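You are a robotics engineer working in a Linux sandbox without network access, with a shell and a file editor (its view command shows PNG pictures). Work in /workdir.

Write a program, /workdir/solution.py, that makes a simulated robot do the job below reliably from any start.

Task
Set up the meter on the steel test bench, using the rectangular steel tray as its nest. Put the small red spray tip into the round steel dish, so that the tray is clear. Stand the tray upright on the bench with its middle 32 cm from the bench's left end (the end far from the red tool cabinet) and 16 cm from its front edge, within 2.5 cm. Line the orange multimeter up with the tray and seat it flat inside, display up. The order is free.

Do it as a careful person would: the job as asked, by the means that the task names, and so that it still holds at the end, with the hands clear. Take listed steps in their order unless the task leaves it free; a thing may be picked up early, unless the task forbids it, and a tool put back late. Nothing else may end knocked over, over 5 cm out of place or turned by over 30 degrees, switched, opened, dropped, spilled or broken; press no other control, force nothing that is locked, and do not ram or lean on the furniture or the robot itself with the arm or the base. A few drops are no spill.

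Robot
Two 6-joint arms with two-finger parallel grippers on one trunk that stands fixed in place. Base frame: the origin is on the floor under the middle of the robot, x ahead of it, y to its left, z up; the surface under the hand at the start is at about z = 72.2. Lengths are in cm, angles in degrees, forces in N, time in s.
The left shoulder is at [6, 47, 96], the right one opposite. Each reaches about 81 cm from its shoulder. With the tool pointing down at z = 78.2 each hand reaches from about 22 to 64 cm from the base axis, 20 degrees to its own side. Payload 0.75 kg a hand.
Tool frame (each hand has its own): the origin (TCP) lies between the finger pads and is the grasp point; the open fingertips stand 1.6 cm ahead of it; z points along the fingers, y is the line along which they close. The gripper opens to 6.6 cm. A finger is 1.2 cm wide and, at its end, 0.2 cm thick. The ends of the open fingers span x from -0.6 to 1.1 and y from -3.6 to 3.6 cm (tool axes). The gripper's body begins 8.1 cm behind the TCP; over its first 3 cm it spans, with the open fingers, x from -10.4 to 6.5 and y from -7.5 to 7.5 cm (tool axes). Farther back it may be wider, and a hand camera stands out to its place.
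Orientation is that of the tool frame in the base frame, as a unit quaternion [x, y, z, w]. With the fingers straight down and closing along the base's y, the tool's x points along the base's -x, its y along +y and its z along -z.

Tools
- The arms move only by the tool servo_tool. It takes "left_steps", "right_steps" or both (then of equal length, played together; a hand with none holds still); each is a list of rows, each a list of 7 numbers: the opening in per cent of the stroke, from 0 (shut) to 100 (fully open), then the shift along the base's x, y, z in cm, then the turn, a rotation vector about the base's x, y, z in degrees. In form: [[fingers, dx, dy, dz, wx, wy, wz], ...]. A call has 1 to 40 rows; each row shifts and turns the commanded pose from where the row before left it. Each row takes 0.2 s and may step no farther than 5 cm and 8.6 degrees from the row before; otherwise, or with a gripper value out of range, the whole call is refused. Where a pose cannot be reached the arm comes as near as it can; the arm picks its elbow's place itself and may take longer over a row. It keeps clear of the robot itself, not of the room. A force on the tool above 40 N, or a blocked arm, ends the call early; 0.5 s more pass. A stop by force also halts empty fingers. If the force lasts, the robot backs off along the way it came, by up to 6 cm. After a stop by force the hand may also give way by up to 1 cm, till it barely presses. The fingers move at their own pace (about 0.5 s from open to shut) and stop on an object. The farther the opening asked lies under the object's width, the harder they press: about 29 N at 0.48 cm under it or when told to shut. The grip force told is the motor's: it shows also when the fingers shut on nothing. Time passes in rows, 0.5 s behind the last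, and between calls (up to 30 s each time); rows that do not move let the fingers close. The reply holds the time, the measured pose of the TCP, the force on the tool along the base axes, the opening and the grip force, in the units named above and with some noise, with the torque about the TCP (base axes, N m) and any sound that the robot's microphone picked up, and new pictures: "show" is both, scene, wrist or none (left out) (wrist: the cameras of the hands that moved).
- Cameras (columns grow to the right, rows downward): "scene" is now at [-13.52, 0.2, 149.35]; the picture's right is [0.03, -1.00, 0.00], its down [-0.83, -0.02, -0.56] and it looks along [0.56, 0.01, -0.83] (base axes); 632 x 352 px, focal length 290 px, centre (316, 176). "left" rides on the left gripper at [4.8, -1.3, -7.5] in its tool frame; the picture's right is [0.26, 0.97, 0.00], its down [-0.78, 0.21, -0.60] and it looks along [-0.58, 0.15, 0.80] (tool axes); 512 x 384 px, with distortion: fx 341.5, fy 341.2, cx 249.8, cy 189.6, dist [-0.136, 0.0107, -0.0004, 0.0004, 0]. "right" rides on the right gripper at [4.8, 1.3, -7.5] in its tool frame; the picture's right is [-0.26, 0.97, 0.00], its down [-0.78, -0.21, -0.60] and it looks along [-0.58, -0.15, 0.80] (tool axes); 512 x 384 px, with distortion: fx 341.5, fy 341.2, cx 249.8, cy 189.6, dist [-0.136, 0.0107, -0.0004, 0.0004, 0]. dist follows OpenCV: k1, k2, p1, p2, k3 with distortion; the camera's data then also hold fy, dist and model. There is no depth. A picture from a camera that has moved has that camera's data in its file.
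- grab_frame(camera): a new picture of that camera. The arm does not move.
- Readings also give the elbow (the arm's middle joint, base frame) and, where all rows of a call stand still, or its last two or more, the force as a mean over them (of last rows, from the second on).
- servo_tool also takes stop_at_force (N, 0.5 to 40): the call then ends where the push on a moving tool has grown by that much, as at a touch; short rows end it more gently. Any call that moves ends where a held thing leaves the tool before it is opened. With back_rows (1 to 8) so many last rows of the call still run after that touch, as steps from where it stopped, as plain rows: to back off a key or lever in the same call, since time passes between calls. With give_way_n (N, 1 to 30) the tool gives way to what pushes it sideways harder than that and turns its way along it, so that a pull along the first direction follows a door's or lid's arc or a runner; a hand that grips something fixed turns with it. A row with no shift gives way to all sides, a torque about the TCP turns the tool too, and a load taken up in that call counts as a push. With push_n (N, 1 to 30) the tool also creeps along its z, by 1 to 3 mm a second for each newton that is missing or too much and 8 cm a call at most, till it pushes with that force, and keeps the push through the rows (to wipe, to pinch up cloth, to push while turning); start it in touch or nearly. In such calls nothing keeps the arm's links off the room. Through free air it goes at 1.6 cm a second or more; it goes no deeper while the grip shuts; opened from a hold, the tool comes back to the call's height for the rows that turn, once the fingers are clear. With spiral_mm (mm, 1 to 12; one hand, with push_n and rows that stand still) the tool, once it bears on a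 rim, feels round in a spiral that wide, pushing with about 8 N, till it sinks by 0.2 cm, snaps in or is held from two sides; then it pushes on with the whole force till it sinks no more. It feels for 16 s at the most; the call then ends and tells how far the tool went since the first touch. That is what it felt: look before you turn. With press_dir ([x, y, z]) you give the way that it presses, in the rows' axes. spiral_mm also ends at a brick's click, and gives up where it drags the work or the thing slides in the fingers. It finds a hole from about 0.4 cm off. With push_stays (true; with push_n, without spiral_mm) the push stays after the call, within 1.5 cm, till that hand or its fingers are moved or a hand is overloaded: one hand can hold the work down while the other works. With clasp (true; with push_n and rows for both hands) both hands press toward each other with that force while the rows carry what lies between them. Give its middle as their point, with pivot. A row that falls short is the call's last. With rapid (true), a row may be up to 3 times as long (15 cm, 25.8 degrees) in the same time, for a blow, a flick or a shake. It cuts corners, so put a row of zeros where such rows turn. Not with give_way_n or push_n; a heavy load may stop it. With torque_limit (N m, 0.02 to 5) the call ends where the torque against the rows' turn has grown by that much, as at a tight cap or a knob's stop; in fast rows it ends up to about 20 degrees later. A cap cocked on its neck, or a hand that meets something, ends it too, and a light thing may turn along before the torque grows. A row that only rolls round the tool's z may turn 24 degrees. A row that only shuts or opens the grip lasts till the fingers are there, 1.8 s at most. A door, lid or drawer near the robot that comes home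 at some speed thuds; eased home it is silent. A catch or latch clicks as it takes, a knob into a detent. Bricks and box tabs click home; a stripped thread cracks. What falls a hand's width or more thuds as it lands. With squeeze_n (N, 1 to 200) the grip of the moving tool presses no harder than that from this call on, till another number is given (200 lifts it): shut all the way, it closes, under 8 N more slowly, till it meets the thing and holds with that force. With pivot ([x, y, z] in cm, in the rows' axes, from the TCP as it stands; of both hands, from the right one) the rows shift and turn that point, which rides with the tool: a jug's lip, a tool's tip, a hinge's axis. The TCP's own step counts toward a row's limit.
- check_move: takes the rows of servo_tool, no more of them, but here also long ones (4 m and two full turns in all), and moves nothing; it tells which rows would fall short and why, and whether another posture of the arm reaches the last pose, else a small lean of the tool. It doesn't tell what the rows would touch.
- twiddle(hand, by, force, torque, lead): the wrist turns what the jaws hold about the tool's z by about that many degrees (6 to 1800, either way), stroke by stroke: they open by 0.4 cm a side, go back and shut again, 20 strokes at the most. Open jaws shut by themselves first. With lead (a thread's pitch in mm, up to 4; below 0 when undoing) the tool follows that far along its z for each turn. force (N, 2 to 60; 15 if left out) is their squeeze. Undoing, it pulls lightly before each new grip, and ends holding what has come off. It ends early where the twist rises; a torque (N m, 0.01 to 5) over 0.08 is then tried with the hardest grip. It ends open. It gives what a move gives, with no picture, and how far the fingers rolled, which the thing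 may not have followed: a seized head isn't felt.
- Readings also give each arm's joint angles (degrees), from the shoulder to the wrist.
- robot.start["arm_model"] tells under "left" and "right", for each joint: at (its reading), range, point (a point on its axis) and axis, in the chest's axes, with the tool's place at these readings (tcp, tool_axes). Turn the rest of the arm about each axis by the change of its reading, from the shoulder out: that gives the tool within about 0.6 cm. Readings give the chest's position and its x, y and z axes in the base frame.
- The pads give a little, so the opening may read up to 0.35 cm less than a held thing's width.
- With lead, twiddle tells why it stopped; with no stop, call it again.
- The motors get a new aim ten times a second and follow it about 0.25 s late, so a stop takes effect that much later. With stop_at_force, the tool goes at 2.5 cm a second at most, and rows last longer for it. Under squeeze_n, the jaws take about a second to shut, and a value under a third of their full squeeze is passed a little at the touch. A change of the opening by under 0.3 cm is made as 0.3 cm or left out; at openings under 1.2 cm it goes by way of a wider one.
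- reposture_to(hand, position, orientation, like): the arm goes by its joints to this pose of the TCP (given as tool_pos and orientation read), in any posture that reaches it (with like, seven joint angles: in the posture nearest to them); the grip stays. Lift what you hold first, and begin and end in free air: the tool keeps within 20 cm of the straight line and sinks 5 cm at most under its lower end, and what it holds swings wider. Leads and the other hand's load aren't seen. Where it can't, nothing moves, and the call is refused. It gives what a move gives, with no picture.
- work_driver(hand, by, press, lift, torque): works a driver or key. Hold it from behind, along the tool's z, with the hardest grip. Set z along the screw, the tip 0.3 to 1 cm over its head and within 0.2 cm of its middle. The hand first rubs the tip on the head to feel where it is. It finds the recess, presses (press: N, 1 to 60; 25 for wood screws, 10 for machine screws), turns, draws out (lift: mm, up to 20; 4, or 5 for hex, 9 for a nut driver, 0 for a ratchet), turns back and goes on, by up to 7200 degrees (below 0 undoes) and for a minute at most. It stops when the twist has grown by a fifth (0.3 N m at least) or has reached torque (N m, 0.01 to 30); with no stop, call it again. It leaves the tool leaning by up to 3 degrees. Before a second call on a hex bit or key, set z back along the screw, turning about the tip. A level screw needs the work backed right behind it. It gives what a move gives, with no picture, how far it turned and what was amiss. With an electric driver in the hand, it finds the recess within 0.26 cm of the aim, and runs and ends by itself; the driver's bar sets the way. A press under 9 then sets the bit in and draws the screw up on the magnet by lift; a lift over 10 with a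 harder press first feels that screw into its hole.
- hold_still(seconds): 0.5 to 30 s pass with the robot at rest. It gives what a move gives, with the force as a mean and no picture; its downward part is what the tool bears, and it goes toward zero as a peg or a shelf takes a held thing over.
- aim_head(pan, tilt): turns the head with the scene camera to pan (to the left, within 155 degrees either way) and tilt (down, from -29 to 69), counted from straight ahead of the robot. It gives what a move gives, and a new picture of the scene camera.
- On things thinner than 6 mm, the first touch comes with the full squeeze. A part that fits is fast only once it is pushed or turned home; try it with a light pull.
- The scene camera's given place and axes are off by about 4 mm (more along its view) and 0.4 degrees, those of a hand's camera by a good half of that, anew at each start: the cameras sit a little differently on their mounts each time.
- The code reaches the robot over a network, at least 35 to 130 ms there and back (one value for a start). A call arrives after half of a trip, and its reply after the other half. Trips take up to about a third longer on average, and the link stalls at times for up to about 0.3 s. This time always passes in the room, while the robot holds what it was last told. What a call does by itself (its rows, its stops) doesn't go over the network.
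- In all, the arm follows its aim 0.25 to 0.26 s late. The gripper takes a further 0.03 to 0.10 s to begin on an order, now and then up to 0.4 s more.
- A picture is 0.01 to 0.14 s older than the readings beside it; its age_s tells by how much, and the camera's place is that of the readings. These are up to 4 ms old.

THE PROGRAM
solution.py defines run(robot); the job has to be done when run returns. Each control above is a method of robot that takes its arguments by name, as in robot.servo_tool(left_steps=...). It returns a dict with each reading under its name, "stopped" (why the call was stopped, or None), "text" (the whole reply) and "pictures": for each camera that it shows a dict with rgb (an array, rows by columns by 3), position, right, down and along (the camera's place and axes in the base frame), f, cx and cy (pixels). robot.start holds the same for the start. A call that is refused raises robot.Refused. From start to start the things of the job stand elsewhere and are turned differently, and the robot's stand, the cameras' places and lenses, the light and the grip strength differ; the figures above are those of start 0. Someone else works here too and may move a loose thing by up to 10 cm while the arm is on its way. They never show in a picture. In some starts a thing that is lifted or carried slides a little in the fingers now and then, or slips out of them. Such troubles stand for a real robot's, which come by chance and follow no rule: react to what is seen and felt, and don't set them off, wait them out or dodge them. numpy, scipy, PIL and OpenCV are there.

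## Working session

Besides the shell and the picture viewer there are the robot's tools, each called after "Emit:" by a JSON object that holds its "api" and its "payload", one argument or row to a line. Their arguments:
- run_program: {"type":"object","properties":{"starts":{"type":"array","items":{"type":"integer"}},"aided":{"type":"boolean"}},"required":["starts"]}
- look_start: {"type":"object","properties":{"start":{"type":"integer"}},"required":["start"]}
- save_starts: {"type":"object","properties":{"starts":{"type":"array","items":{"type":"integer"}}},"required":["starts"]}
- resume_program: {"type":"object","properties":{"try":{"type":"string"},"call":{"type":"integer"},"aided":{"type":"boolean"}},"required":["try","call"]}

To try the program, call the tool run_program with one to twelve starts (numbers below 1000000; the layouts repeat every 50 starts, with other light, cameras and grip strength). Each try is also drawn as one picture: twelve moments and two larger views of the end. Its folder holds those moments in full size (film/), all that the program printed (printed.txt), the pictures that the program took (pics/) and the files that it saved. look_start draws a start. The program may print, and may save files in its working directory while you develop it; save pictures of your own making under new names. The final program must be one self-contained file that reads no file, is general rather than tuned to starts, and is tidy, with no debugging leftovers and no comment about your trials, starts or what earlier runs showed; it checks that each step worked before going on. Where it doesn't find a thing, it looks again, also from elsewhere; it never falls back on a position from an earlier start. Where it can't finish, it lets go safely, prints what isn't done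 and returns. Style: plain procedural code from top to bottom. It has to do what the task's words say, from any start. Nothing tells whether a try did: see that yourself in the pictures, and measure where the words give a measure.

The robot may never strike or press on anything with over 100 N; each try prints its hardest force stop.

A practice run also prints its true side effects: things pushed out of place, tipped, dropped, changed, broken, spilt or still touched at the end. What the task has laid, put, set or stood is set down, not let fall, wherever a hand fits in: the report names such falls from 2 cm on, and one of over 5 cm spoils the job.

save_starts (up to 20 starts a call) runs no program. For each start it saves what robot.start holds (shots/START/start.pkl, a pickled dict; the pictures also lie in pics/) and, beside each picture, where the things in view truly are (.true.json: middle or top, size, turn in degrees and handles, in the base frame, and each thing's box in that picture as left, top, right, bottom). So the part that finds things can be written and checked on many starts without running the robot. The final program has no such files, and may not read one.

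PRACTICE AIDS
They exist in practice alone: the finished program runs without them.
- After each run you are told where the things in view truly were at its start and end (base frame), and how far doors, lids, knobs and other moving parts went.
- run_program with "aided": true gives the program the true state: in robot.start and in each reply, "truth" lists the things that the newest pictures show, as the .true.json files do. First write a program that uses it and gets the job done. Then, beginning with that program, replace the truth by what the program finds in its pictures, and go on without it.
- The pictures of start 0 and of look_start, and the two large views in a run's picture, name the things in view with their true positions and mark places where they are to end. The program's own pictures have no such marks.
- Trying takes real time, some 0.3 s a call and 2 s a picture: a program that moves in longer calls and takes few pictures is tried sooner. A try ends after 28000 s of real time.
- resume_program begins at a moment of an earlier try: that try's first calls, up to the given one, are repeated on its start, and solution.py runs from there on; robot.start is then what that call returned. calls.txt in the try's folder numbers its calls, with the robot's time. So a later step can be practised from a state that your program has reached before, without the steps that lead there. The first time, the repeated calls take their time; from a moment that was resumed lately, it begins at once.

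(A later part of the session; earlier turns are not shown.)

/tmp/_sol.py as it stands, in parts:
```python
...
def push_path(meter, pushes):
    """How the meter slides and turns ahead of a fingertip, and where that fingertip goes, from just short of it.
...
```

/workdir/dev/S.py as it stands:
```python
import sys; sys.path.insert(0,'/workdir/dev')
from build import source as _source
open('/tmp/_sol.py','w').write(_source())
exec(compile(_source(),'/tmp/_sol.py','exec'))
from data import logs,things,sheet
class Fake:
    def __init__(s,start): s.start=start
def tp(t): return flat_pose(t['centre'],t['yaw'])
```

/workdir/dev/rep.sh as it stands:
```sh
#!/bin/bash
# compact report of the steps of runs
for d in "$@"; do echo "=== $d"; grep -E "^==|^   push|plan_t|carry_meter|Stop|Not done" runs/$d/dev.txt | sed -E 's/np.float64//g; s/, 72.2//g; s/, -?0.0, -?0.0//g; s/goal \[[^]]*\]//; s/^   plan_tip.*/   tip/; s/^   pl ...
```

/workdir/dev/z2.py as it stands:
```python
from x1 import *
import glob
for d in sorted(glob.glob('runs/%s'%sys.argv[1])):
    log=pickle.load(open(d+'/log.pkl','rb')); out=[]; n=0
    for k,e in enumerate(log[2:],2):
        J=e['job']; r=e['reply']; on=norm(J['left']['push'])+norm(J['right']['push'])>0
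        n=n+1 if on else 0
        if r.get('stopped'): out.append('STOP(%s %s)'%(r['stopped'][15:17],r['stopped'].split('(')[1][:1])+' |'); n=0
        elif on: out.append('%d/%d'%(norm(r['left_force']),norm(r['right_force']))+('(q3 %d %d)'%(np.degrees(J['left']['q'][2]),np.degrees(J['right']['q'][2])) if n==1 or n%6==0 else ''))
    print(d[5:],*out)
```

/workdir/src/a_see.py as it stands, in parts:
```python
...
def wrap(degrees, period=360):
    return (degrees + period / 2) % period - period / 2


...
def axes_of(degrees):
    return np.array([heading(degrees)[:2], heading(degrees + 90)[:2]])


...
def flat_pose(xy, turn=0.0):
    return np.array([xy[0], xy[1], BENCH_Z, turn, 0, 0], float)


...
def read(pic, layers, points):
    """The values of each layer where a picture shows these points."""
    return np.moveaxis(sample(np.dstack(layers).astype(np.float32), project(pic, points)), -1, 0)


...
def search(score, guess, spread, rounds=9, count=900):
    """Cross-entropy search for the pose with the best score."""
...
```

Emit:
{"api": "run_program", "payload": {
  "starts": [0,1,4,3,7,18,26,28],
  "aided": true
}}

```text
start 0: the program ran to its end; ended at 278 s after 87 calls; force stops 0; side effects: none; picture: runs/026_start0/film.png
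truly, at the start (base frame, cm): red spray tip middle [38.6, 22.0, 74.0], turned -90.0 degrees; parts dish top [53.3, 2.8, 73.6], turned -103.0 degrees; steel drip tray middle [38.6, 22.0, 73.9], turned -90.0 degrees; the steel test bench top [37.0, 15.0, 72.2], turned -90.0 degrees; orange multimeter middle [27.4, -6.4, 75.0], turned 5.0 degrees; drip tray top [38.6, 22.0, 72.6], turned -90.0 degrees; steel parts dish middle [53.3, 2.8, 74.3], turned -103.0 degrees; black spray gun middle [51.9, -23.7, 73.8], turned -80.0 degrees; brass hose nipple middle [22.0, -36.2, 73.9], turned -50.0 degrees; black filter housing middle [68.6, -18.3, 76.6], turned -90.0 degrees; brass hose union middle [42.6, -39.4, 73.7], turned -110.0 degrees
truly, at the end (base frame, cm): red spray tip middle [51.8, 4.4, 75.0], turned -77.0 degrees; parts dish top [53.3, 2.8, 73.6], turned -103.0 degrees; steel drip tray middle [32.0, 10.1, 73.9], turned -89.0 degrees; the steel test bench top [37.0, 15.0, 72.2], turned -90.0 degrees; orange multimeter middle [26.0, -12.3, 75.0], turned 21.0 degrees; drip tray top [32.0, 10.1, 72.6], turned -89.0 degrees; motor shaft middle [27.8, -59.4, 83.5], turned to 0.0 degrees (shut 0.0, open 360.0); brass hose nipple middle [22.0, -36.2, 73.9], turned -50.0 degrees; brass hose union middle [42.6, -39.4, 73.7], turned -110.0 degrees
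truly, parts that move: motor shaft turns from 0 (shut) to 360 (open) degrees: 0 at the start, 0 to 0 on the way, 0 at the end; speed dial of the drive turns from 0 (shut) to 240 (open) degrees: 0 at the start, 0 to 0 on the way, 0 at the end
TTTTTTTTTFFFFF Not done: the meter is not seated in the tray

start 1: the program ran to its end; ended at 139 s after 57 calls; force stops 1, the hardest at 40 N; side effects: none; picture: runs/026_start1/film.png
truly, at the start (base frame, cm): red spray tip middle [47.0, 20.5, 74.0], turned -90.0 degrees; parts dish top [67.1, 14.0, 73.6], turned -113.0 degrees; steel drip tray middle [47.0, 20.5, 73.9], turned -90.0 degrees; the steel test bench top [52.0, 10.0, 72.2], turned -90.0 degrees; orange multimeter middle [38.0, -13.0, 75.0], turned 77.0 degrees; drip tray top [47.0, 20.5, 72.6], turned -90.0 degrees; steel parts dish middle [67.1, 14.0, 74.3], turned -113.0 degrees; brass hose nipple middle [37.0, -41.2, 73.9], turned -50.0 degrees; black spray gun middle [60.3, -25.2, 73.8], turned -80.0 degrees; brass hose union middle [51.0, -40.9, 73.7], turned -110.0 degrees
truly, at the end (base frame, cm): red spray tip middle [67.2, 14.4, 75.0], turned -43.0 degrees; parts dish top [67.1, 14.0, 73.6], turned -113.0 degrees; steel drip tray middle [47.3, 5.8, 73.9], turned -91.0 degrees; the steel test bench top [52.0, 10.0, 72.2], turned -90.0 degrees; orange multimeter middle [47.0, 5.8, 75.4], turned 87.0 degrees; brass hose nipple middle [37.0, -41.2, 73.9], turned -50.0 degrees; motor shaft middle [42.8, -64.4, 83.5], turned to 0.0 degrees (shut 0.0, open 360.0); brass hose union middle [51.0, -40.9, 73.7], turned -110.0 degrees
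truly, parts that move: motor shaft turns from 0 (shut) to 360 (open) degrees: 0 at the start, 0 to 0 on the way, 0 at the end
TTTSF Done.

start 4: the program ran to its end; ended at 264 s after 91 calls; force stops 0; side effects: none; picture: runs/026_start4/film.png
truly, at the start (base frame, cm): red spray tip middle [42.2, 17.0, 74.0], turned -90.0 degrees; parts dish top [57.3, -6.0, 73.6], turned -80.0 degrees; steel drip tray middle [42.2, 17.0, 73.9], turned -90.0 degrees; the steel test bench top [42.0, 10.0, 72.2], turned -90.0 degrees; orange multimeter middle [31.6, -19.6, 75.0], turned 150.0 degrees; drip tray top [42.2, 17.0, 72.6], turned -90.0 degrees; steel parts dish middle [57.3, -6.0, 74.3], turned -80.0 degrees; brass hose nipple middle [27.0, -41.2, 73.9], turned -50.0 degrees; black spray gun middle [55.5, -28.7, 73.8], turned -80.0 degrees; brass hose union middle [46.2, -44.4, 73.7], turned -110.0 degrees
truly, at the end (base frame, cm): red spray tip middle [55.9, -7.3, 75.0], turned -126.0 degrees; parts dish top [57.3, -6.0, 73.6], turned -80.0 degrees; steel drip tray middle [37.0, 5.4, 73.9], turned -89.0 degrees; the steel test bench top [42.0, 10.0, 72.2], turned -90.0 degrees; orange multimeter middle [36.9, 5.6, 75.4], turned 91.0 degrees; brass hose nipple middle [27.0, -41.2, 73.9], turned -50.0 degrees; motor shaft middle [32.8, -64.4, 83.5], turned to 0.0 degrees (shut 0.0, open 360.0); brass hose union middle [46.2, -44.4, 73.7], turned -110.0 degrees
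truly, parts that move: motor shaft turns from 0 (shut) to 360 (open) degrees: 0 at the start, 0 to 0 on the way, 0 at the end
FTTTTTTTT Done.

start 3: the program ran to its end; ended at 218 s after 76 calls; force stops 0; side effects: none; picture: runs/026_start3/film.png
truly, at the start (base frame, cm): red spray tip middle [44.5, 22.0, 74.0], turned -90.0 degrees; parts dish top [64.5, 7.0, 73.6], turned -90.0 degrees; steel drip tray middle [44.5, 22.0, 73.9], turned -90.0 degrees; the steel test bench top [42.0, 15.0, 72.2], turned -90.0 degrees; orange multimeter middle [38.1, -18.4, 75.0], turned -27.0 degrees; drip tray top [44.5, 22.0, 72.6], turned -90.0 degrees; brass hose nipple middle [27.0, -36.2, 73.9], turned -50.0 degrees; black spray gun middle [57.8, -23.7, 73.8], turned -80.0 degrees; brass hose union middle [48.5, -39.4, 73.7], turned -110.0 degrees; steel parts dish middle [64.5, 7.0, 74.3], turned -90.0 degrees; drive isolator middle [73.6, -11.1, 120.9], turned to 0.0 degrees (shut 0.0, open 90.0)
truly, at the end (base frame, cm): red spray tip middle [64.3, 7.2, 75.0], turned -29.0 degrees; parts dish top [64.5, 7.0, 73.6], turned -90.0 degrees; steel drip tray middle [37.5, 9.9, 73.9], turned -90.0 degrees; the steel test bench top [42.0, 15.0, 72.2], turned -90.0 degrees; orange multimeter middle [37.6, 9.8, 75.4], turned -90.0 degrees; motor shaft middle [32.8, -59.4, 83.5], turned to 0.0 degrees (shut 0.0, open 360.0); brass hose nipple middle [27.0, -36.2, 73.9], turned -50.0 degrees; brass hose union middle [48.5, -39.4, 73.7], turned -110.0 degrees
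truly, parts that move: drive isolator turns from 0 (shut) to 90 (open) degrees: 0 at the start, 0 to 0 on the way, 0 at the end; motor shaft turns from 0 (shut) to 360 (open) degrees: 0 at the start, 0 to 0 on the way, 0 at the end
FTTTTTT Done.

start 7: the program ran to its end; ended at 196 s after 73 calls; force stops 1, the hardest at 40 N; side effects: none; picture: runs/026_start7/film.png
truly, at the start (base frame, cm): red spray tip middle [44.8, 27.0, 74.0], turned -90.0 degrees; parts dish top [64.8, 12.0, 73.6], turned -90.0 degrees; steel drip tray middle [44.8, 27.0, 73.9], turned -90.0 degrees; the steel test bench top [42.0, 20.0, 72.2], turned -90.0 degrees; orange multimeter middle [30.4, -3.6, 75.0], turned 16.0 degrees; drip tray top [44.8, 27.0, 72.6], turned -90.0 degrees; brass hose nipple middle [27.0, -31.2, 73.9], turned -50.0 degrees; steel parts dish middle [64.8, 12.0, 74.3], turned -90.0 degrees; brass hose union middle [48.8, -34.4, 73.7], turned -110.0 degrees; black spray gun middle [58.1, -18.7, 73.8], turned -80.0 degrees
truly, at the end (base frame, cm): red spray tip middle [64.7, 11.9, 75.0], turned -31.0 degrees; parts dish top [64.8, 12.0, 73.6], turned -90.0 degrees; steel drip tray middle [37.5, 15.3, 73.9], turned -89.0 degrees; the steel test bench top [42.0, 20.0, 72.2], turned -90.0 degrees; orange multimeter middle [37.3, 15.4, 75.4], turned 88.0 degrees; motor shaft middle [32.8, -54.4, 83.5], turned to 0.0 degrees (shut 0.0, open 360.0); brass hose nipple middle [27.0, -31.2, 73.9], turned -50.0 degrees; brass hose union middle [48.8, -34.4, 73.7], turned -110.0 degrees
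truly, parts that move: motor shaft turns from 0 (shut) to 360 (open) degrees: 0 at the start, 0 to 0 on the way, 0 at the end
TTTTTSF Done.

start 18: the program ran to its end; ended at 172 s after 67 calls; force stops 0; side effects: none; picture: runs/026_start18/film.png
truly, at the start (base frame, cm): red spray tip middle [42.0, 20.5, 74.0], turned -90.0 degrees; parts dish top [63.6, 8.9, 73.6], turned -4.0 degrees; steel drip tray middle [42.0, 20.5, 73.9], turned -90.0 degrees; the steel test bench top [47.0, 10.0, 72.2], turned -90.0 degrees; orange multimeter middle [34.4, -15.3, 75.0], turned -89.0 degrees; drip tray top [42.0, 20.5, 72.6], turned -90.0 degrees; steel parts dish middle [63.6, 8.9, 74.3], turned -4.0 degrees; black spray gun middle [55.3, -25.1, 73.8], turned -80.0 degrees; brass hose nipple middle [32.0, -41.2, 73.9], turned -50.0 degrees; brass hose union middle [46.0, -40.8, 73.7], turned -110.0 degrees
truly, at the end (base frame, cm): red spray tip middle [64.1, 8.8, 75.0], turned -46.0 degrees; parts dish top [63.6, 8.9, 73.6], turned -4.0 degrees; steel drip tray middle [43.6, 5.5, 73.9], turned -89.0 degrees; the steel test bench top [47.0, 10.0, 72.2], turned -90.0 degrees; orange multimeter middle [44.0, 5.8, 75.4], turned -87.0 degrees; brass hose nipple middle [32.0, -41.2, 73.9], turned -50.0 degrees; motor shaft middle [37.8, -64.4, 83.5], turned to 0.0 degrees (shut 0.0, open 360.0); brass hose union middle [46.0, -40.8, 73.7], turned -110.0 degrees
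truly, parts that move: motor shaft turns from 0 (shut) to 360 (open) degrees: 0 at the start, 0 to 0 on the way, 0 at the end
TTTTT Done.

start 26: the program ran to its end; ended at 248 s after 91 calls; force stops 1, the hardest at 40 N; side effects: parts dish was pushed out of place; picture: runs/026_start26/film.png
truly, at the start (base frame, cm): red spray tip middle [37.0, 13.3, 74.0], turned -90.0 degrees; parts dish top [57.0, -8.5, 73.6], turned -156.0 degrees; steel drip tray middle [37.0, 13.3, 73.9], turned -90.0 degrees; the steel test bench top [42.0, 10.0, 72.2], turned -90.0 degrees; orange multimeter middle [33.2, -18.1, 75.0], turned 3.0 degrees; drip tray top [37.0, 13.3, 72.6], turned -90.0 degrees; steel parts dish middle [57.0, -8.5, 74.3], turned -156.0 degrees; brass hose nipple middle [27.0, -41.2, 73.9], turned -50.0 degrees; black spray gun middle [50.3, -32.4, 73.8], turned -80.0 degrees
truly, at the end (base frame, cm): red spray tip middle [34.7, 5.1, 74.0], turned -106.0 degrees; parts dish top [51.5, -6.3, 73.6], turned -165.0 degrees; steel drip tray middle [36.6, 5.0, 73.9], turned -90.0 degrees; the steel test bench top [42.0, 10.0, 72.2], turned -90.0 degrees; orange multimeter middle [30.1, -10.5, 75.0], turned 93.0 degrees; drip tray top [36.6, 5.0, 72.6], turned -90.0 degrees; brass hose nipple middle [27.0, -41.2, 73.9], turned -50.0 degrees; motor shaft middle [32.8, -64.4, 83.5], turned to 0.0 degrees (shut 0.0, open 360.0); brass hose union middle [41.0, -48.1, 73.7], turned -110.0 degrees; black spray gun middle [50.3, -32.4, 73.8], turned -80.0 degrees
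truly, parts that move: motor shaft turns from 0 (shut) to 360 (open) degrees: 0 at the start, 0 to 0 on the way, 0 at the end
TTTTTSFTTS Not done: the dish was not found

start 28: the program ran to its end; ended at 221 s after 80 calls; force stops 0; side effects: none; picture: runs/026_start28/film.png
truly, at the start (base frame, cm): red spray tip middle [42.0, 21.2, 74.0], turned -90.0 degrees; parts dish top [62.9, 12.7, 73.6], turned -102.0 degrees; steel drip tray middle [42.0, 21.2, 73.9], turned -90.0 degrees; the steel test bench top [47.0, 10.0, 72.2], turned -90.0 degrees; orange multimeter middle [35.8, -16.1, 75.0], turned 173.0 degrees; drip tray top [42.0, 21.2, 72.6], turned -90.0 degrees; black spray gun middle [55.3, -24.5, 73.8], turned -80.0 degrees; brass hose nipple middle [32.0, -41.2, 73.9], turned -50.0 degrees; steel parts dish middle [62.9, 12.7, 74.3], turned -102.0 degrees; brass hose union middle [46.0, -40.2, 73.7], turned -110.0 degrees; black filter housing middle [72.0, -19.2, 76.6], turned -90.0 degrees
truly, at the end (base frame, cm): red spray tip middle [63.3, 12.6, 75.0], turned -57.0 degrees; parts dish top [62.9, 12.7, 73.6], turned -102.0 degrees; steel drip tray middle [41.6, 4.8, 73.9], turned -90.0 degrees; the steel test bench top [47.0, 10.0, 72.2], turned -90.0 degrees; orange multimeter middle [41.6, 4.8, 75.4], turned 91.0 degrees; brass hose nipple middle [32.0, -41.2, 73.9], turned -50.0 degrees; motor shaft middle [37.8, -64.4, 83.5], turned to 0.0 degrees (shut 0.0, open 360.0); brass hose union middle [46.0, -40.2, 73.7], turned -110.0 degrees
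truly, parts that move: motor shaft turns from 0 (shut) to 360 (open) degrees: 0 at the start, 0 to 0 on the way, 0 at the end
TTTTTTT Done.
```

```bash
cd /workdir; sed -i 's/"^==|^   push|plan_t|carry_meter|Stop|Not done"/"^==|^   push|^   effort|plan_t|carry_meter|Stop|Not done"/; s/s\/ tip\\(\[^)\]\*\\)\/\//s\/ tip\\([^)]*\\)\/\/; s\/(effort [0-9.]* [0-9.]*).*\/\\1\//' dev/rep.sh; bash dev/rep.sh 026_start0 026_start26 026_start4| cut -c1-250; python3 dev/z2.py '026*' | cut -c1-600; grep Stopped runs/026*/dev.txt | cut -c1-200
```

```text
=== 026_start0

4.3 [] meter [27.7, -6.3, 5.5] tray [38.9, 21.8, 90.4] tip [38.9, 22.0] tray(38.6 22.0 73.9 -90 0) meter(27.4 -6.4 75.0 5 0) effort 11.71 0.18 push right [270. 2.7 1.5] == done True
27.3 [] meter [27.6, -4.2, 8.4] tray [38.9, 21.8, 90.4] tip [38.9, 22.0] tray(38.6 22.0 73.9 -90 0) meter(27.2 -4.3 75.0 8 0) effort 11.27 0.18 push left [90. 2.7 8. ] == done True
55.9 [] meter [28.3, -13.1, 13.0] tray [38.9, 21.8, 90.4] tip [38.9, 22.0] tray(38.6 22.0 73.9 -90 0) meter(28.0 -13.3 75.0 13 0) effort 11.96 0.18 push right [270. 0. 8.] == done True
81.4 [] meter [26.4, -4.9, 12.2] tray [38.9, 21.8, 90.4] tip [38.9, 22.0] tray(38.6 22.0 73.9 -90 0) meter(26.1 -5.0 75.0 13 0) effort 11.13 0.18 push left [90. 2.7 8. ] == done True
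110.1 [] meter [27.8, -13.8, 18.3] tray [38.9, 21.8, 90.4] tip [38.9, 22.0] tray(38.6 22.0 73.9 -90 0) meter(27.4 -14.0 75.0 18 0) effort 11.03 0.18 tray left (0, 0, -90, 0) 0.0 == done True
135.4 [] meter [27.8, -13.8, 18.3] tray [32.1, 9.9, 92.0] tip [32.2, 10.0] tray(32.0 10.1 73.9 -89 0) meter(27.4 -14.0 75.0 18 0) effort 11.03 0.18 push right [90. 2.7 4.5] == done True
165.2 [] meter [28.7, -18.9, 22.0] tray [32.1, 9.9, 92.0] tip [32.2, 10.0] tray(32.0 10.1 73.9 -89 0) meter(28.3 -19.1 75.0 22 0) effort 12.01 0.18 push right [270. 0.9 4.5] == done True
194.3 [] meter [27.1, -14.1, 22.1] tray [32.1, 9.9, 92.0] tip [32.2, 10.0] tray(32.0 10.1 73.9 -89 0) meter(26.8 -14.3 75.0 23 0) effort 10.35 0.18 push right [270. -1.8 1.5] == done True
219.8 [] meter [26.4, -12.2, 21.7] tray [32.1, 9.9, 92.0] tip [32.2, 10.0] tray(32.0 10.1 73.9 -89 0) meter(26.0 -12.3 75.0 21 0) effort 10.14 0.18 tip == done True
252.3 [] meter [26.4, -12.2, 21.8] tray [32.3, 10.1, 90.4] tip [52.9, 4.7] tray(32.0 10.1 73.9 -89 0) meter(26.0 -12.3 75.0 21 0) effort 10.12 0.18 carry_meter [10.14] == done False
257.4 [] meter [26.4, -12.2, 21.7] tray [32.3, 10.1, 90.4] tip [52.9, 4.6] tray(32.0 10.1 73.9 -89 0) meter(26.0 -12.3 75.0 21 0) effort 10.16 0.18 carry_meter [10.17] == done False
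262.5 [] meter [26.4, -12.2, 381.6] tray [32.3, 10.1, 90.4] tip [52.9, 4.7] tray(32.0 10.1 73.9 -89 0) meter(26.0 -12.3 75.0 21 0) effort 10.17 0.18 carry_meter [10.18] == done False
267.7 [] meter [26.4, -12.2, 21.8] tray [32.3, 10.1, 90.4] tip [52.9, 4.6] tray(32.0 10.1 73.9 -89 0) meter(26.0 -12.3 75.0 21 0) effort 10.14 0.18 carry_meter [10.15] == done False
273.0 [] meter [26.4, -12.2, 21.7] tray [32.3, 10.1, 90.4] tip [52.9, 4.7] tray(32.0 10.1 73.9 -89 0) meter(26.0 -12.3 75.0 21 0) effort 10.14 0.18 carry_meter [10.16] == done False
278.1 [] meter [26.4, -12.2, 381.6] tray [32.3, 10.1, 90.4] tip [52.9, 4.6] tray(32.0 10.1 73.9 -89 0) meter(26.0 -12.3 75.0 21 0) Not done: the meter is not seated in the tray

=== 026_start26

4.4 [] meter [33.2, -17.6, 3.4] tray [36.8, 13.4, 89.7] tip [36.9, 13.6] tray(37.0 13.3 73.9 -90 0) meter(33.2 -18.1 75.0 3 0) effort 13.42 0.48 push right [180. 5.8 10. ] == done True
30.6 [] meter [42.2, -13.2, 57.4] tray [36.8, 13.4, 89.7] tip [36.9, 13.7] tray(37.0 13.3 73.9 -90 0) meter(42.3 -13.7 75.0 57 0) effort 4.39 0.48 push right [270. 2.7 10. ] == done True
54.6 [] meter [32.7, -6.3, 62.1] tray [36.8, 13.4, 89.7] tip [36.9, 13.7] tray(37.0 13.3 73.9 -90 0) meter(32.7 -6.8 75.0 62 0) effort 2.05 0.48 push left [0. 1.93 8. ] == done True
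78.9 [] meter [31.1, -13.0, 88.4] tray [36.8, 13.4, 89.7] tip [36.9, 13.7] tray(37.0 13.3 73.9 -90 0) meter(31.1 -13.5 75.0 88 0) effort 0.65 0.48 tray left (0, 0, -90, 0) 0.0 == done True
104.4 [] meter [31.1, -13.0, 88.4] tray [36.4, 5.1, 91.7] tip [36.5, 5.2] tray(36.6 5.0 73.9 -90 0) meter(31.1 -13.5 75.0 88 0) effort 0.65 0.48 tip == done True
136.9 [] meter [31.1, -13.0, 88.4] tray [36.4, 5.3, 90.8] tip [55.9, -9.2] tray(36.6 5.0 73.9 -90 0) meter(31.1 -13.5 75.0 88 0) effort 0.65 0.48 carry_meter [0.62] Stopped: stopped in row 8 (left hand): the arm was blocked (hand on something outside
169.6 [] meter [30.7, -15.2, 98.1] tray [36.5, 5.3, 90.7] tip [55.9, -9.2] tray(36.6 5.0 73.9 -90 0) meter(30.8 -15.8 75.0 98 0) effort 0.93 0.48 push right [180. -1.93 4.5 ] == done True
201.0 [] meter [30.0, -10.0, 93.2] tray [36.5, 5.4, 90.2] tip [55.9, -9.2] tray(36.6 5.0 73.9 -90 0) meter(30.1 -10.5 75.0 93 0) tip == done True Stopped: stopped in row 5 (right hand): the force on the tool passed its limit at 40 N (the readings are
241.8 ['dish'] meter [30.2, -10.1, 93.1] tray [36.5, 5.4, 90.2] tip [34.7, 5.5] tray(36.6 5.0 73.9 -90 0) meter(30.1 -10.5 75.0 93 0) Not done: the dish was not found

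=== 026_start4

3.9 [] meter [31.5, -19.1, 149.7] tray [41.8, 17.1, 90.3] tip [41.8, 17.3] tray(42.2 17.0 73.9 -90 0) meter(31.6 -19.6 75.0 150 0) effort 6.19 0.46 push right [90. -2.7 6. ] == done False
22.7 [] meter [31.8, -27.8, 153.6] tray [41.8, 17.1, 90.3] tip [41.8, 17.3] tray(42.2 17.0 73.9 -90 0) meter(31.8 -28.2 75.0 154 0) effort 17.82 0.46 push right [180. 0. 3.] == done True
49.1 [] meter [28.8, -26.3, 153.8] tray [41.8, 17.1, 90.3] tip [41.8, 17.3] tray(42.2 17.0 73.9 -90 0) meter(28.9 -26.8 75.0 154 0) effort 15.03 0.46 push right [90. -1.8 10. ] == done True
77.9 [] meter [33.0, -16.2, 152.3] tray [41.8, 17.1, 90.3] tip [41.8, 17.3] tray(42.2 17.0 73.9 -90 0) meter(33.0 -16.7 75.0 152 0) effort 5.80 0.46 push right [180. -5.8 6. ] == done True
103.7 [] meter [28.8, -12.8, 123.1] tray [41.8, 17.1, 90.3] tip [41.8, 17.3] tray(42.2 17.0 73.9 -90 0) meter(28.9 -13.2 75.0 123 0) effort 1.51 0.46 push right [ 0. -3.87 6. ] == done True
129.0 [] meter [31.1, -18.6, 97.9] tray [41.8, 17.1, 90.3] tip [41.8, 17.3] tray(42.2 17.0 73.9 -90 0) meter(31.2 -19.0 75.0 98 0) effort 1.98 0.46 push right [180. -1.93 8. ] == done True
153.9 [] meter [30.1, -10.0, 92.3] tray [41.8, 17.1, 90.3] tip [41.8, 17.3] tray(42.2 17.0 73.9 -90 0) meter(30.2 -10.4 75.0 92 0) effort 0.53 0.46 tray left (0, 0, -90, 0) 0.0 == done True
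177.6 [] meter [30.1, -10.0, 452.3] tray [36.5, 5.7, 93.0] tip [36.5, 5.8] tray(36.8 5.5 73.9 -89 0) meter(30.2 -10.4 75.0 92 0) effort 0.53 0.46 tip == done True
209.5 [] meter [30.1, -10.0, 452.3] tray [36.7, 5.9, 91.5] tip [56.6, -6.8] tray(36.8 5.5 73.9 -89 0) meter(30.2 -10.4 75.0 92 0) effort 0.53 0.46 carry_meter [0.4] == done True
260.4 [] meter [36.8, 6.1, 72.4, 90.9, 0.6, -0.0] tray [36.8, 5.9, 91.1] tip [56.6, -6.9] tray(37.0 5.4 73.9 -89 0) meter(36.9 5.6 75.4 91 0)

026_start0
026_start1 26/15(q3 89 115) 25/17 20/20 19/26 17/28 16/31(q3 94 86) 12/35 19/32 24/10 STOP(5  r) | 19/37(q3 93 76)
026_start18 25/19(q3 98 122) 23/18 20/19 16/28 17/28 19/30(q3 104 94) 17/33 26/22 24/14 17/19 17/29 22/29(q3 104 80) 22/30
026_start26 13/17(q3 86 132) 13/18 STOP(8  l) | 22/13(q3 86 133) STOP(5  r) |
026_start28 17/17(q3 88 129) 17/20 16/20 16/24 17/26 18/27(q3 98 107) 17/26 19/29 21/26 27/25
026_start3 18/20(q3 97 131) 18/20 22/18 16/24 16/25 17/27(q3 109 105) 18/28 18/30 24/27 31/36
026_start4 15/13(q3 92 130) 15/13 19/18 18/25 18/26 19/29(q3 106 105) 16/28 20/26 26/29
026_start7 19/13(q3 93 108) 16/15 20/18 17/25 17/29 16/30(q3 114 88) 18/32 19/34 23/11 STOP(5  r) | 13/23(q3 123 71)
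runs/026_start1/dev.txt:Stopped: stopped in row 5 (right hand): the force on the tool passed its limit at 40 N (the readings are from after the stop); the commanded pose is now the measured one
runs/026_start26/dev.txt:Stopped: stopped in row 8 (left hand): the arm was blocked (hand on something outside); the commanded pose is now the measured one
runs/026_start26/dev.txt:Stopped: stopped in row 5 (right hand): the force on the tool passed its limit at 40 N (the readings are from after the stop); the commanded pose is now the measured one
runs/026_start7/dev.txt:Stopped: stopped in row 5 (right hand): the force on the tool passed its limit at 40 N (the readings are from after the stop); the commanded pose is now the measured one
```

View /workdir/runs/026_start26/film.png

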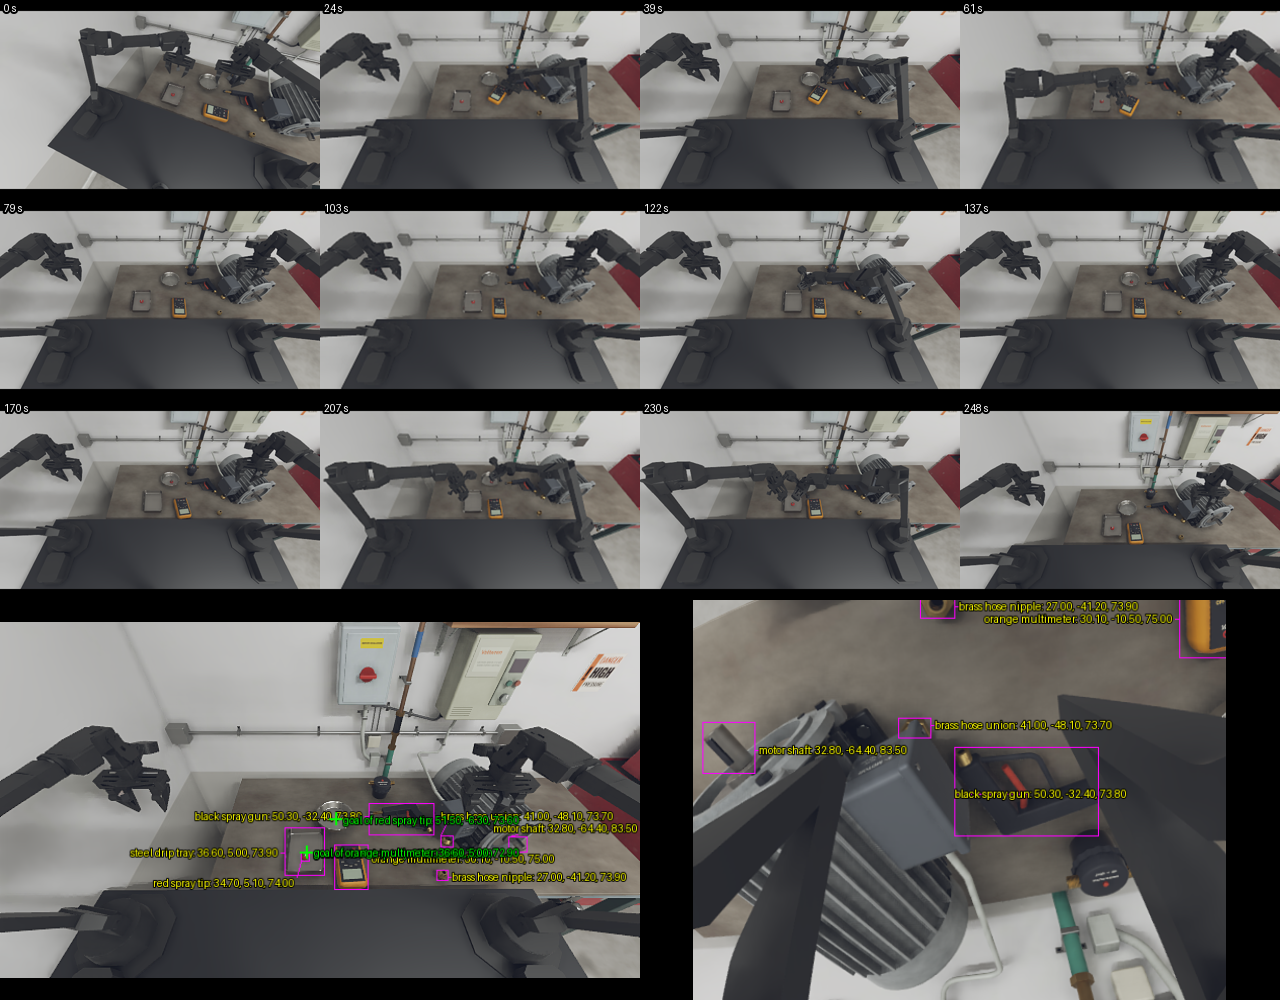

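```bash
cd /workdir; grep -nE "^   (dish|tray|meter) |^==|plan_tip|Stopped" runs/026_start26/dev.txt | sed -n '24,80p' | cut -c1-220; grep -A28 "carry_meter" runs/026_start26/dev.txt | grep -vE "observe" | cut -c1-200
```

```text
73:   tray [36.35  5.13 72.2  91.67 -0.    0.  ] 0.7541441290387927
74:== t 104.4 [] goal [36.5, 5.2, 72.2, 90.2, 0.0, 0.0] meter [31.1, -13.0, 72.2, 88.4, 0.0, 0.0] tray [36.4, 5.1, 72.2, 91.7, -0.0, 0.0] dish [56.9, -7.7, 72.2, 3.6, 0.0, 0.0] tip [36.5, 5.2] tip(36.6 4.9 74.0 -90 0) tr
76:   plan_tip (np.float64(0.5955318745573737), 'right', 5.4, (array([36.46,  5.24, 72.6 ]), np.float64(74.7467608214458), 27)) (np.float64(0.3888709718163954), (array([55.46, -9.08, 74.  ]), np.float64(37.70122093056260
90:   dish [35.08  3.8 ] 0.6208128
93:   dish [35.19  3.8 ] 0.5793126
96:   dish [56.97 -7.61] 0.7393519
100:== done True
102:   meter [ 31.08 -12.99  72.2   88.43   0.     0.  ] 0.8846153846153846 1.0
103:   dish [56.79 -7.73] 0.6469185
105:   tray [36.38  5.14 72.2  91.74 -0.    0.  ] 0.7782145579498353
106:== t 136.9 [] goal [36.5, 5.2, 72.2, 90.2, 0.0, 0.0] meter [31.1, -13.0, 72.2, 88.4, 0.0, 0.0] tray [36.4, 5.3, 72.2, 90.8, -0.0, 0.0] dish [56.8, -7.7, 72.2, -6.6, -0.0, 0.0] tip [55.9, -9.2] tip(55.5 -9.6 75.0 -127
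122:Stopped: stopped in row 8 (left hand): the arm was blocked (hand on something outside); the commanded pose is now the measured one
128:== done False
130:   meter [ 30.72 -15.22  72.2   98.09   0.     0.  ] 0.8769230769230769 1.0
131:   dish [56.81 -7.71] 0.64093035
133:   tray [36.35  5.17 72.2  91.96 -0.    0.  ] 0.8053372441099158
134:== t 169.6 [] goal [36.5, 5.2, 72.2, 90.2, 0.0, 0.0] meter [30.7, -15.2, 72.2, 98.1, 0.0, 0.0] tray [36.5, 5.3, 72.2, 90.7, -0.0, 0.0] dish [56.8, -7.7, 72.2, -7.7, -0.0, -0.0] tip [55.9, -9.2] tip(55.5 -9.6 75.0 -12
144:== done True
146:   meter [ 29.98 -10.04  72.2   93.17   0.     0.  ] 0.7615384615384615 1.0
147:   dish [34.98  3.79] 0.69321996
149:   tray [36.    6.5  72.2  93.38  0.   -0.  ] 0.33045663473359493
152:== t 201.0 [] goal [36.5, 5.2, 72.2, 90.2, 0.0, 0.0] meter [30.0, -10.0, 72.2, 93.2, 0.0, 0.0] tray [36.5, 5.4, 72.2, 90.2, -0.0, 0.0] dish [35.0, 3.8, 72.2, 7.2, -0.0, 0.0] tip [55.9, -9.2] tip(55.5 -9.6 75.0 -127 0
153:   plan_tip (np.float64(0.33349800962114057), 'right', 5.4, (array([55.89, -9.23, 72.2 ]), np.float64(37.116319988573714), 27)) (np.float64(0.12453106971227014), (array([34.98,  3.79, 74.  ]), np.float64(60.281158797
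167:   dish [35.14  4.82] 0.6235771
170:   dish [34.98  6.54] 0.6745555
173:   dish [34.23  4.71] 0.4741534
177:== done True
178:Stopped: stopped in row 5 (right hand): the force on the tool passed its limit at 40 N (the readings are from after the stop); the commanded pose is now the measured one
179:   meter [ 30.02 -10.05  72.2   93.     0.     0.  ] 0.7615384615384615 1.0
180:   dish [ 33.25 -41.16] 0.5500791
182:   tray [36.41  5.07 72.2  90.94 -0.    0.  ] 0.5889352637426448
183:   meter [29.79 -9.95 72.2  93.31  0.    0.  ] 0.7461538461538462 1.0
184:   dish [ 32.75 -41.84] 0.5674059
186:   tray [36.25  5.07 72.2  87.62 -0.   -0.  ] 0.599631154707267
187:   meter [ 30.04 -10.15  72.2   93.19   0.     0.  ] 0.7461538461538462 1.0
188:   dish [ 32.11 -42.67] 0.58539057
190:   tray [36.38  5.01 72.2  91.27 -0.    0.  ] 0.6775255422617876
191:   meter [ 30.2  -10.08  72.2   93.1    0.     0.  ] 0.8 1.0
192:   dish [34.24  6.51] 0.5755393
194:   tray [36.51  5.16 72.2  91.13  0.   -0.  ] 0.5558630708196804
195:== t 241.8 ['dish'] goal [36.5, 5.2, 72.2, 90.2, 0.0, 0.0] meter [30.2, -10.1, 72.2, 93.1, 0.0, 0.0] tray [36.5, 5.4, 72.2, 90.2, -0.0, 0.0] dish [35.0, 6.5, 72.2, 1.2, -0.0, 0.0] tip [34.7, 5.5] tip(34.7 5.1 74.0 -1
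   carry_meter [0.62] {'left': np.float64(-89.19699658650937), 'right': np.float64(90.80300341349063)}
   #51 l [-0.1  -0.1  -0.28] [  6.  64. -26.] F21 r [ 0.13 -0.14  0.  ] [ 12.  53. -64.] F10
   #52 l [ 0.02  0.21 -0.42] [ 86.  27. -16.] F5 r [-0.09 -0.29  0.04] [ 90.  49. -54.] F7
   #53 l [-0.16  0.06 -0.17] [ 94.  26. -24.] F17 r [ 0.03 -0.04  0.11] [100.  48. -65.] F12
   #54 l [-0.07 -0.12  0.01] [ 96.  26. -26.] F17 r [ 0.01 -0.05 -0.03] [102.  48. -67.] F13
   #55 l [-0.12 -0.11 -0.08] [ 95.  25. -25.] F17 r [-0.02 -0.16 -0.17] [102.  48. -67.] F12
   #56 r [-0.1   0.26  0.  ] [104.  47. -66.] F22
   hold [   0.12    0.18    3.15 -179.76   -0.     -0.  ] width 10.00 [ 31.07 -13.11  72.2   88.3    0.     0.  ] tip(55.5 -9.6 75.0 -127 0) tray(36.6 5.0 73.9 -90 0) meter(31.1 -13.4 75.0 89 0)
Stopped: stopped in row 8 (left hand): the arm was blocked (hand on something outside); the commanded pose is now the measured one
   carry [-0.85  0.4  -1.36  9.23  0.    0.  ] width 10.13 tip(55.5 -9.6 75.0 -127 0) tray(36.6 5.0 73.9 -90 0) meter(30.7 -15.6 75.1 97 0)
   #60 l [ 0.72  1.06 -1.71] [ 89.  24. -16.] F22 r [ 0.25 -0.87 -0.52] [ 98.  47. -59.] F13
   carry [-0.48 -0.12  1.09  5.43  0.    0.  ] width 8.08 tip(55.5 -9.6 75.0 -127 0) tray(36.6 5.0 73.9 -90 0) meter(30.8 -15.8 75.0 98 0)
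   #61 l [ 0.14 -0.06  0.47] [ 90.  24. -17.] F21 r [ 0.02 -0.05  0.25] [ 96.  48. -58.] F15
   #62 l [ 0.19 -0.1   0.53] [81. 25. -8.] F18 r [ 0.16 -0.05  0.39] [ 82.  51. -43.] F9
== done False
   #63 l [-0.05  0.02  0.77] [ 2. 87.  7.] F9 r [ 0.12 -0.    0.23] [ 2. 92. 17.] F10
   meter [ 30.72 -15.22  72.2   98.09   0.     0.  ] 0.8769230769230769 1.0
   dish [56.81 -7.71] 0.64093035
   tip [56.  -9.5] 3.8729188
   tray [36.35  5.17 72.2  91.96 -0.    0.  ] 0.8053372441099158
== t 169.6 [] goal [36.5, 5.2, 72.2, 90.2, 0.0, 0.0] meter [30.7, -15.2, 72.2, 98.1, 0.0, 0.0] tray [36.5, 5.3, 72.2, 90.7, -0.0, 0.0] dish [56.8, -7.7, 72.2, -7.7, -0.0, -0.0] tip [55.9, -9.2] tip(55
   effort 0.93 0.48 [ 30.48 -10.84  72.2   90.25   0.     0.  ]
   push right [180.    -1.93   4.5 ] 0.4000005234334296 [ 30.37 -10.73  72.2   90.68   0.     0.  ]
```

```bash
cd /workdir; cat > dev/p5.py <<'EOF'
from x1 import *
import glob,re
rows=[]
for f in sorted(glob.glob('/workdir/runs/02[3-9]*/dev.txt')+glob.glob('/workdir/runs/03*/dev.txt')):
    L=open(f).read().splitlines(); S=[k for k,l in enumerate(L) if l.startswith('== t')]
    for a,b in zip(S,S[1:]):
        p=[l for l in L[a:b] if l.startswith('   push')]
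        if not p or '== done True' not in L[a:b]: continue
        g=lambda l:[float(x) for x in re.search(r'meter\(([^)]*)\)',l).group(1).split()]
        try: m0,m1=g(L[a]),g(L[b])
        except: continue
        push=np.array([float(x) for x in re.search(r'\[([^\]]*)\]',p[0]).group(1).split()]); 
        y0=float(re.search(r'meter \[([^\]]*)\]',L[a]).group(1).split(',')[3])
        m=flat_pose(m0,y0); pe=push_path(m,push[None])[0][-1,0]
        A=axes_of(y0+push[0]+180)
        rows.append((push[0]%180,abs(push[1]),f[14:25],p[0].split()[1][0],push,A@(pe-m)[:2],pe[3]-m[3],A@(np.array(m1[:2])-m0[:2]),wrap(m1[3]-m0[3])))
for r in sorted(rows,key=lambda r:r[:2]):
    s=np.sign(r[4][1]) or 1
    print(r[2],r[3],r[4],'pred %.1f %.1f %.0f'%(r[5][0],s*r[5][1],s*r[6]),' got %.1f %.1f %.0f'%(r[7][0],s*r[7][1],s*r[8]))
EOF
cd dev; python3 p5.py
```

```text
023_start2/ l [ 0.  0. 10.] pred 10.0 0.0 0  got 9.5 0.2 4
023_start5/ r [180.   0.   5.] pred 5.0 0.0 0  got 5.4 0.1 1
025_start12 r [0. 0. 6.] pred 6.0 0.0 0  got 6.5 -0.2 0
026_start18 r [0. 0. 8.] pred 8.0 -0.0 0  got 8.8 -0.1 1
026_start4/ r [180.   0.   3.] pred 3.0 0.0 0  got 3.2 0.0 0
023_start6/ r [ 0.   -1.93 10.  ] pred 9.9 1.4 16  got 11.0 0.5 8
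025_start1/ r [180.     1.93   4.5 ] pred 4.5 0.3 7  got 4.9 0.2 7
026_start18 l [180.    -1.93   1.5 ] pred 1.5 0.0 2  got 1.0 0.0 3
026_start26 l [0.   1.93 8.  ] pred 7.9 0.9 13  got 6.7 1.7 26
026_start26 r [180.    -1.93   4.5 ] pred 4.5 0.3 7  got 5.3 0.1 5
026_start3/ l [180.    -1.93   6.  ] pred 6.0 0.5 10  got 5.2 1.2 22
026_start4/ r [180.    -1.93   8.  ] pred 7.9 0.9 13  got 8.7 0.2 6
025_start5/ r [180.    -3.87   6.  ] pred 5.9 1.0 20  got 6.3 1.5 24
025_start6/ l [180.    -3.87   3.  ] pred 3.0 0.3 10  got 2.6 0.3 10
025_start9/ r [ 0.   -3.87 10.  ] pred 9.5 2.8 33  got 9.8 3.2 40
026_start1/ r [180.     3.87   4.5 ] pred 4.4 0.6 15  got 4.8 0.6 19
026_start28 l [ 0.   -3.87 10.  ] pred 9.5 2.8 33  got 9.2 2.8 42
026_start4/ r [ 0.   -3.87  6.  ] pred 5.9 1.0 20  got 6.1 1.2 25
023_start0/ r [180.    5.8  10. ] pred 8.8 4.1 49  got 9.9 4.1 53
023_start12 r [ 0.   5.8 10. ] pred 8.8 4.1 49  got 10.1 4.2 54
023_start12 r [180.    5.8   2.5] pred 2.5 0.3 12  got 3.2 0.4 17
023_start17 r [ 0.   5.8 10. ] pred 8.8 4.1 49  got 9.8 4.1 52
023_start17 r [180.    5.8   2.5] pred 2.5 0.3 12  got 2.8 0.4 15
023_start2/ r [180.    5.8  10. ] pred 8.8 4.1 49  got 9.8 4.1 53
023_start26 r [180.   -5.8  10. ] pred 8.8 4.1 49  got 9.6 3.8 53
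023_start26 r [ 0.  -5.8  7.5] pred 7.0 2.3 37  got 8.0 2.2 39
023_start3/ r [ 0.  -5.8 10. ] pred 8.8 4.1 49  got 9.3 4.0 53
023_start5/ r [ 0.  -5.8 10. ] pred 8.8 4.1 49  got 9.5 4.0 53
023_start6/ r [180.   -5.8   7.5] pred 7.0 2.3 37  got 7.7 2.3 40
025_start0/ r [0.  5.8 6. ] pred 5.7 1.5 30  got 7.2 1.3 28
025_start0/ r [180.    5.8   8. ] pred 7.4 2.7 40  got 8.1 2.7 43
025_start1/ r [180.   -5.8   3. ] pred 3.0 0.4 15  got 3.5 0.5 16
025_start12 r [ 0.   5.8 10. ] pred 8.8 4.1 49  got 10.0 4.1 54
025_start17 r [ 0.   5.8 10. ] pred 8.8 4.1 49  got 9.8 4.1 53
025_start17 l [180.    5.8   3. ] pred 3.0 0.4 15  got 3.4 0.4 16
025_start4/ r [180.   -5.8  10. ] pred 8.8 4.1 49  got 9.2 4.1 50
025_start5/ r [ 0.  -5.8  6. ] pred 5.7 1.5 30  got 6.3 1.2 31
025_start6/ r [ 0.  -5.8  8. ] pred 7.4 2.7 40  got 7.8 2.7 40
025_start9/ r [180.   -5.8   1.5] pred 1.5 0.1 7  got 1.8 0.3 10
026_start26 r [180.    5.8  10. ] pred 8.8 4.1 49  got 9.3 3.9 54
026_start28 r [180.   -5.8   8. ] pred 7.4 2.7 40  got 8.2 2.9 41
026_start28 l [0.  5.8 3. ] pred 3.0 0.4 15  got 2.9 0.3 14
026_start3/ r [ 0.  -5.8  3. ] pred 3.0 0.4 15  got 3.6 0.5 17
026_start3/ r [ 0.  -5.8  8. ] pred 7.4 2.7 40  got 6.9 2.9 38
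026_start4/ r [180.   -5.8   6. ] pred 5.7 1.5 30  got 5.3 1.2 29
026_start7/ r [180.    5.8  10. ] pred 8.8 4.1 49  got 9.7 4.3 53
026_start7/ l [0.  5.8 3. ] pred 3.0 0.4 15  got 2.5 0.3 13
026_start0/ r [270.   0.   8.] pred 8.0 0.0 0  got 8.5 -0.0 0
023_start1/ r [270.    0.9   5. ] pred 5.0 0.2 4  got 5.4 -0.3 0
026_start0/ r [270.    0.9   4.5] pred 4.5 0.1 3  got 5.0 -0.4 1
023_start0/ l [90.   1.8 10. ] pred 9.9 1.3 15  got 10.0 0.2 7
023_start12 r [90.   1.8 10. ] pred 9.9 1.3 15  got 10.4 -0.8 0
023_start26 r [90.  -1.8  7.5] pred 7.4 0.8 12  got 7.7 0.7 11
023_start5/ r [270.   -1.8   7.5] pred 7.4 0.8 12  got 8.8 0.8 11
025_start12 r [90.   1.8 10. ] pred 9.9 1.3 15  got 10.5 0.8 14
025_start17 l [270.    1.8  10. ] pred 9.9 1.3 15  got 11.0 0.5 10
025_start17 r [90.   1.8  8. ] pred 7.9 0.9 12  got 8.8 -0.9 1
025_start4/ r [90.  -1.8  8. ] pred 7.9 0.9 12  got 8.9 -0.7 2
026_start0/ r [270.   -1.8   1.5] pred 1.5 0.0 2  got 2.2 0.0 2
026_start4/ r [90.  -1.8 10. ] pred 9.9 1.3 15  got 10.9 -0.8 2
023_start0/ r [270.    2.7   5. ] pred 5.0 0.5 12  got 5.9 -0.4 8
023_start0/ r [90.   2.7  7.5] pred 7.4 1.1 17  got 8.6 -0.8 4
023_start1/ r [90.   2.7  5. ] pred 5.0 0.5 12  got 5.7 -0.2 7
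023_start17 r [90.   2.7  7.5] pred 7.4 1.1 17  got 8.3 0.1 11
023_start17 l [270.    2.7   5. ] pred 5.0 0.5 12  got 6.5 -0.6 3
023_start17 r [270.    2.7   7.5] pred 7.4 1.1 17  got 9.0 -0.4 6
023_start5/ r [90.  -2.7 10. ] pred 9.7 2.0 23  got 10.3 1.6 24
025_start0/ l [90.   2.7 10. ] pred 9.7 2.0 23  got 10.4 1.0 16
025_start1/ r [90.   2.7  4.5] pred 4.5 0.4 10  got 5.1 -0.2 6
025_start17 r [90.   2.7  6. ] pred 5.9 0.7 14  got 6.5 -0.1 9
025_start5/ r [90.  -2.7 10. ] pred 9.7 2.0 23  got 10.4 1.6 24
025_start6/ r [270.   -2.7   6. ] pred 5.9 0.7 14  got 7.3 -0.7 5
026_start0/ r [270.    2.7   1.5] pred 1.5 0.0 3  got 2.1 -0.0 3
026_start0/ l [90.   2.7  8. ] pred 7.9 1.3 18  got 9.0 -0.5 5
026_start0/ l [90.   2.7  8. ] pred 7.9 1.3 18  got 9.1 -0.6 5
026_start0/ r [90.   2.7  4.5] pred 4.5 0.4 10  got 5.1 -0.7 4
026_start26 r [270.    2.7  10. ] pred 9.7 2.0 23  got 11.8 -0.6 5
026_start28 r [90.  -2.7 10. ] pred 9.7 2.0 23  got 11.6 0.9 13
026_start7/ l [90.   2.7  4.5] pred 4.5 0.4 10  got 5.4 -0.4 3
```

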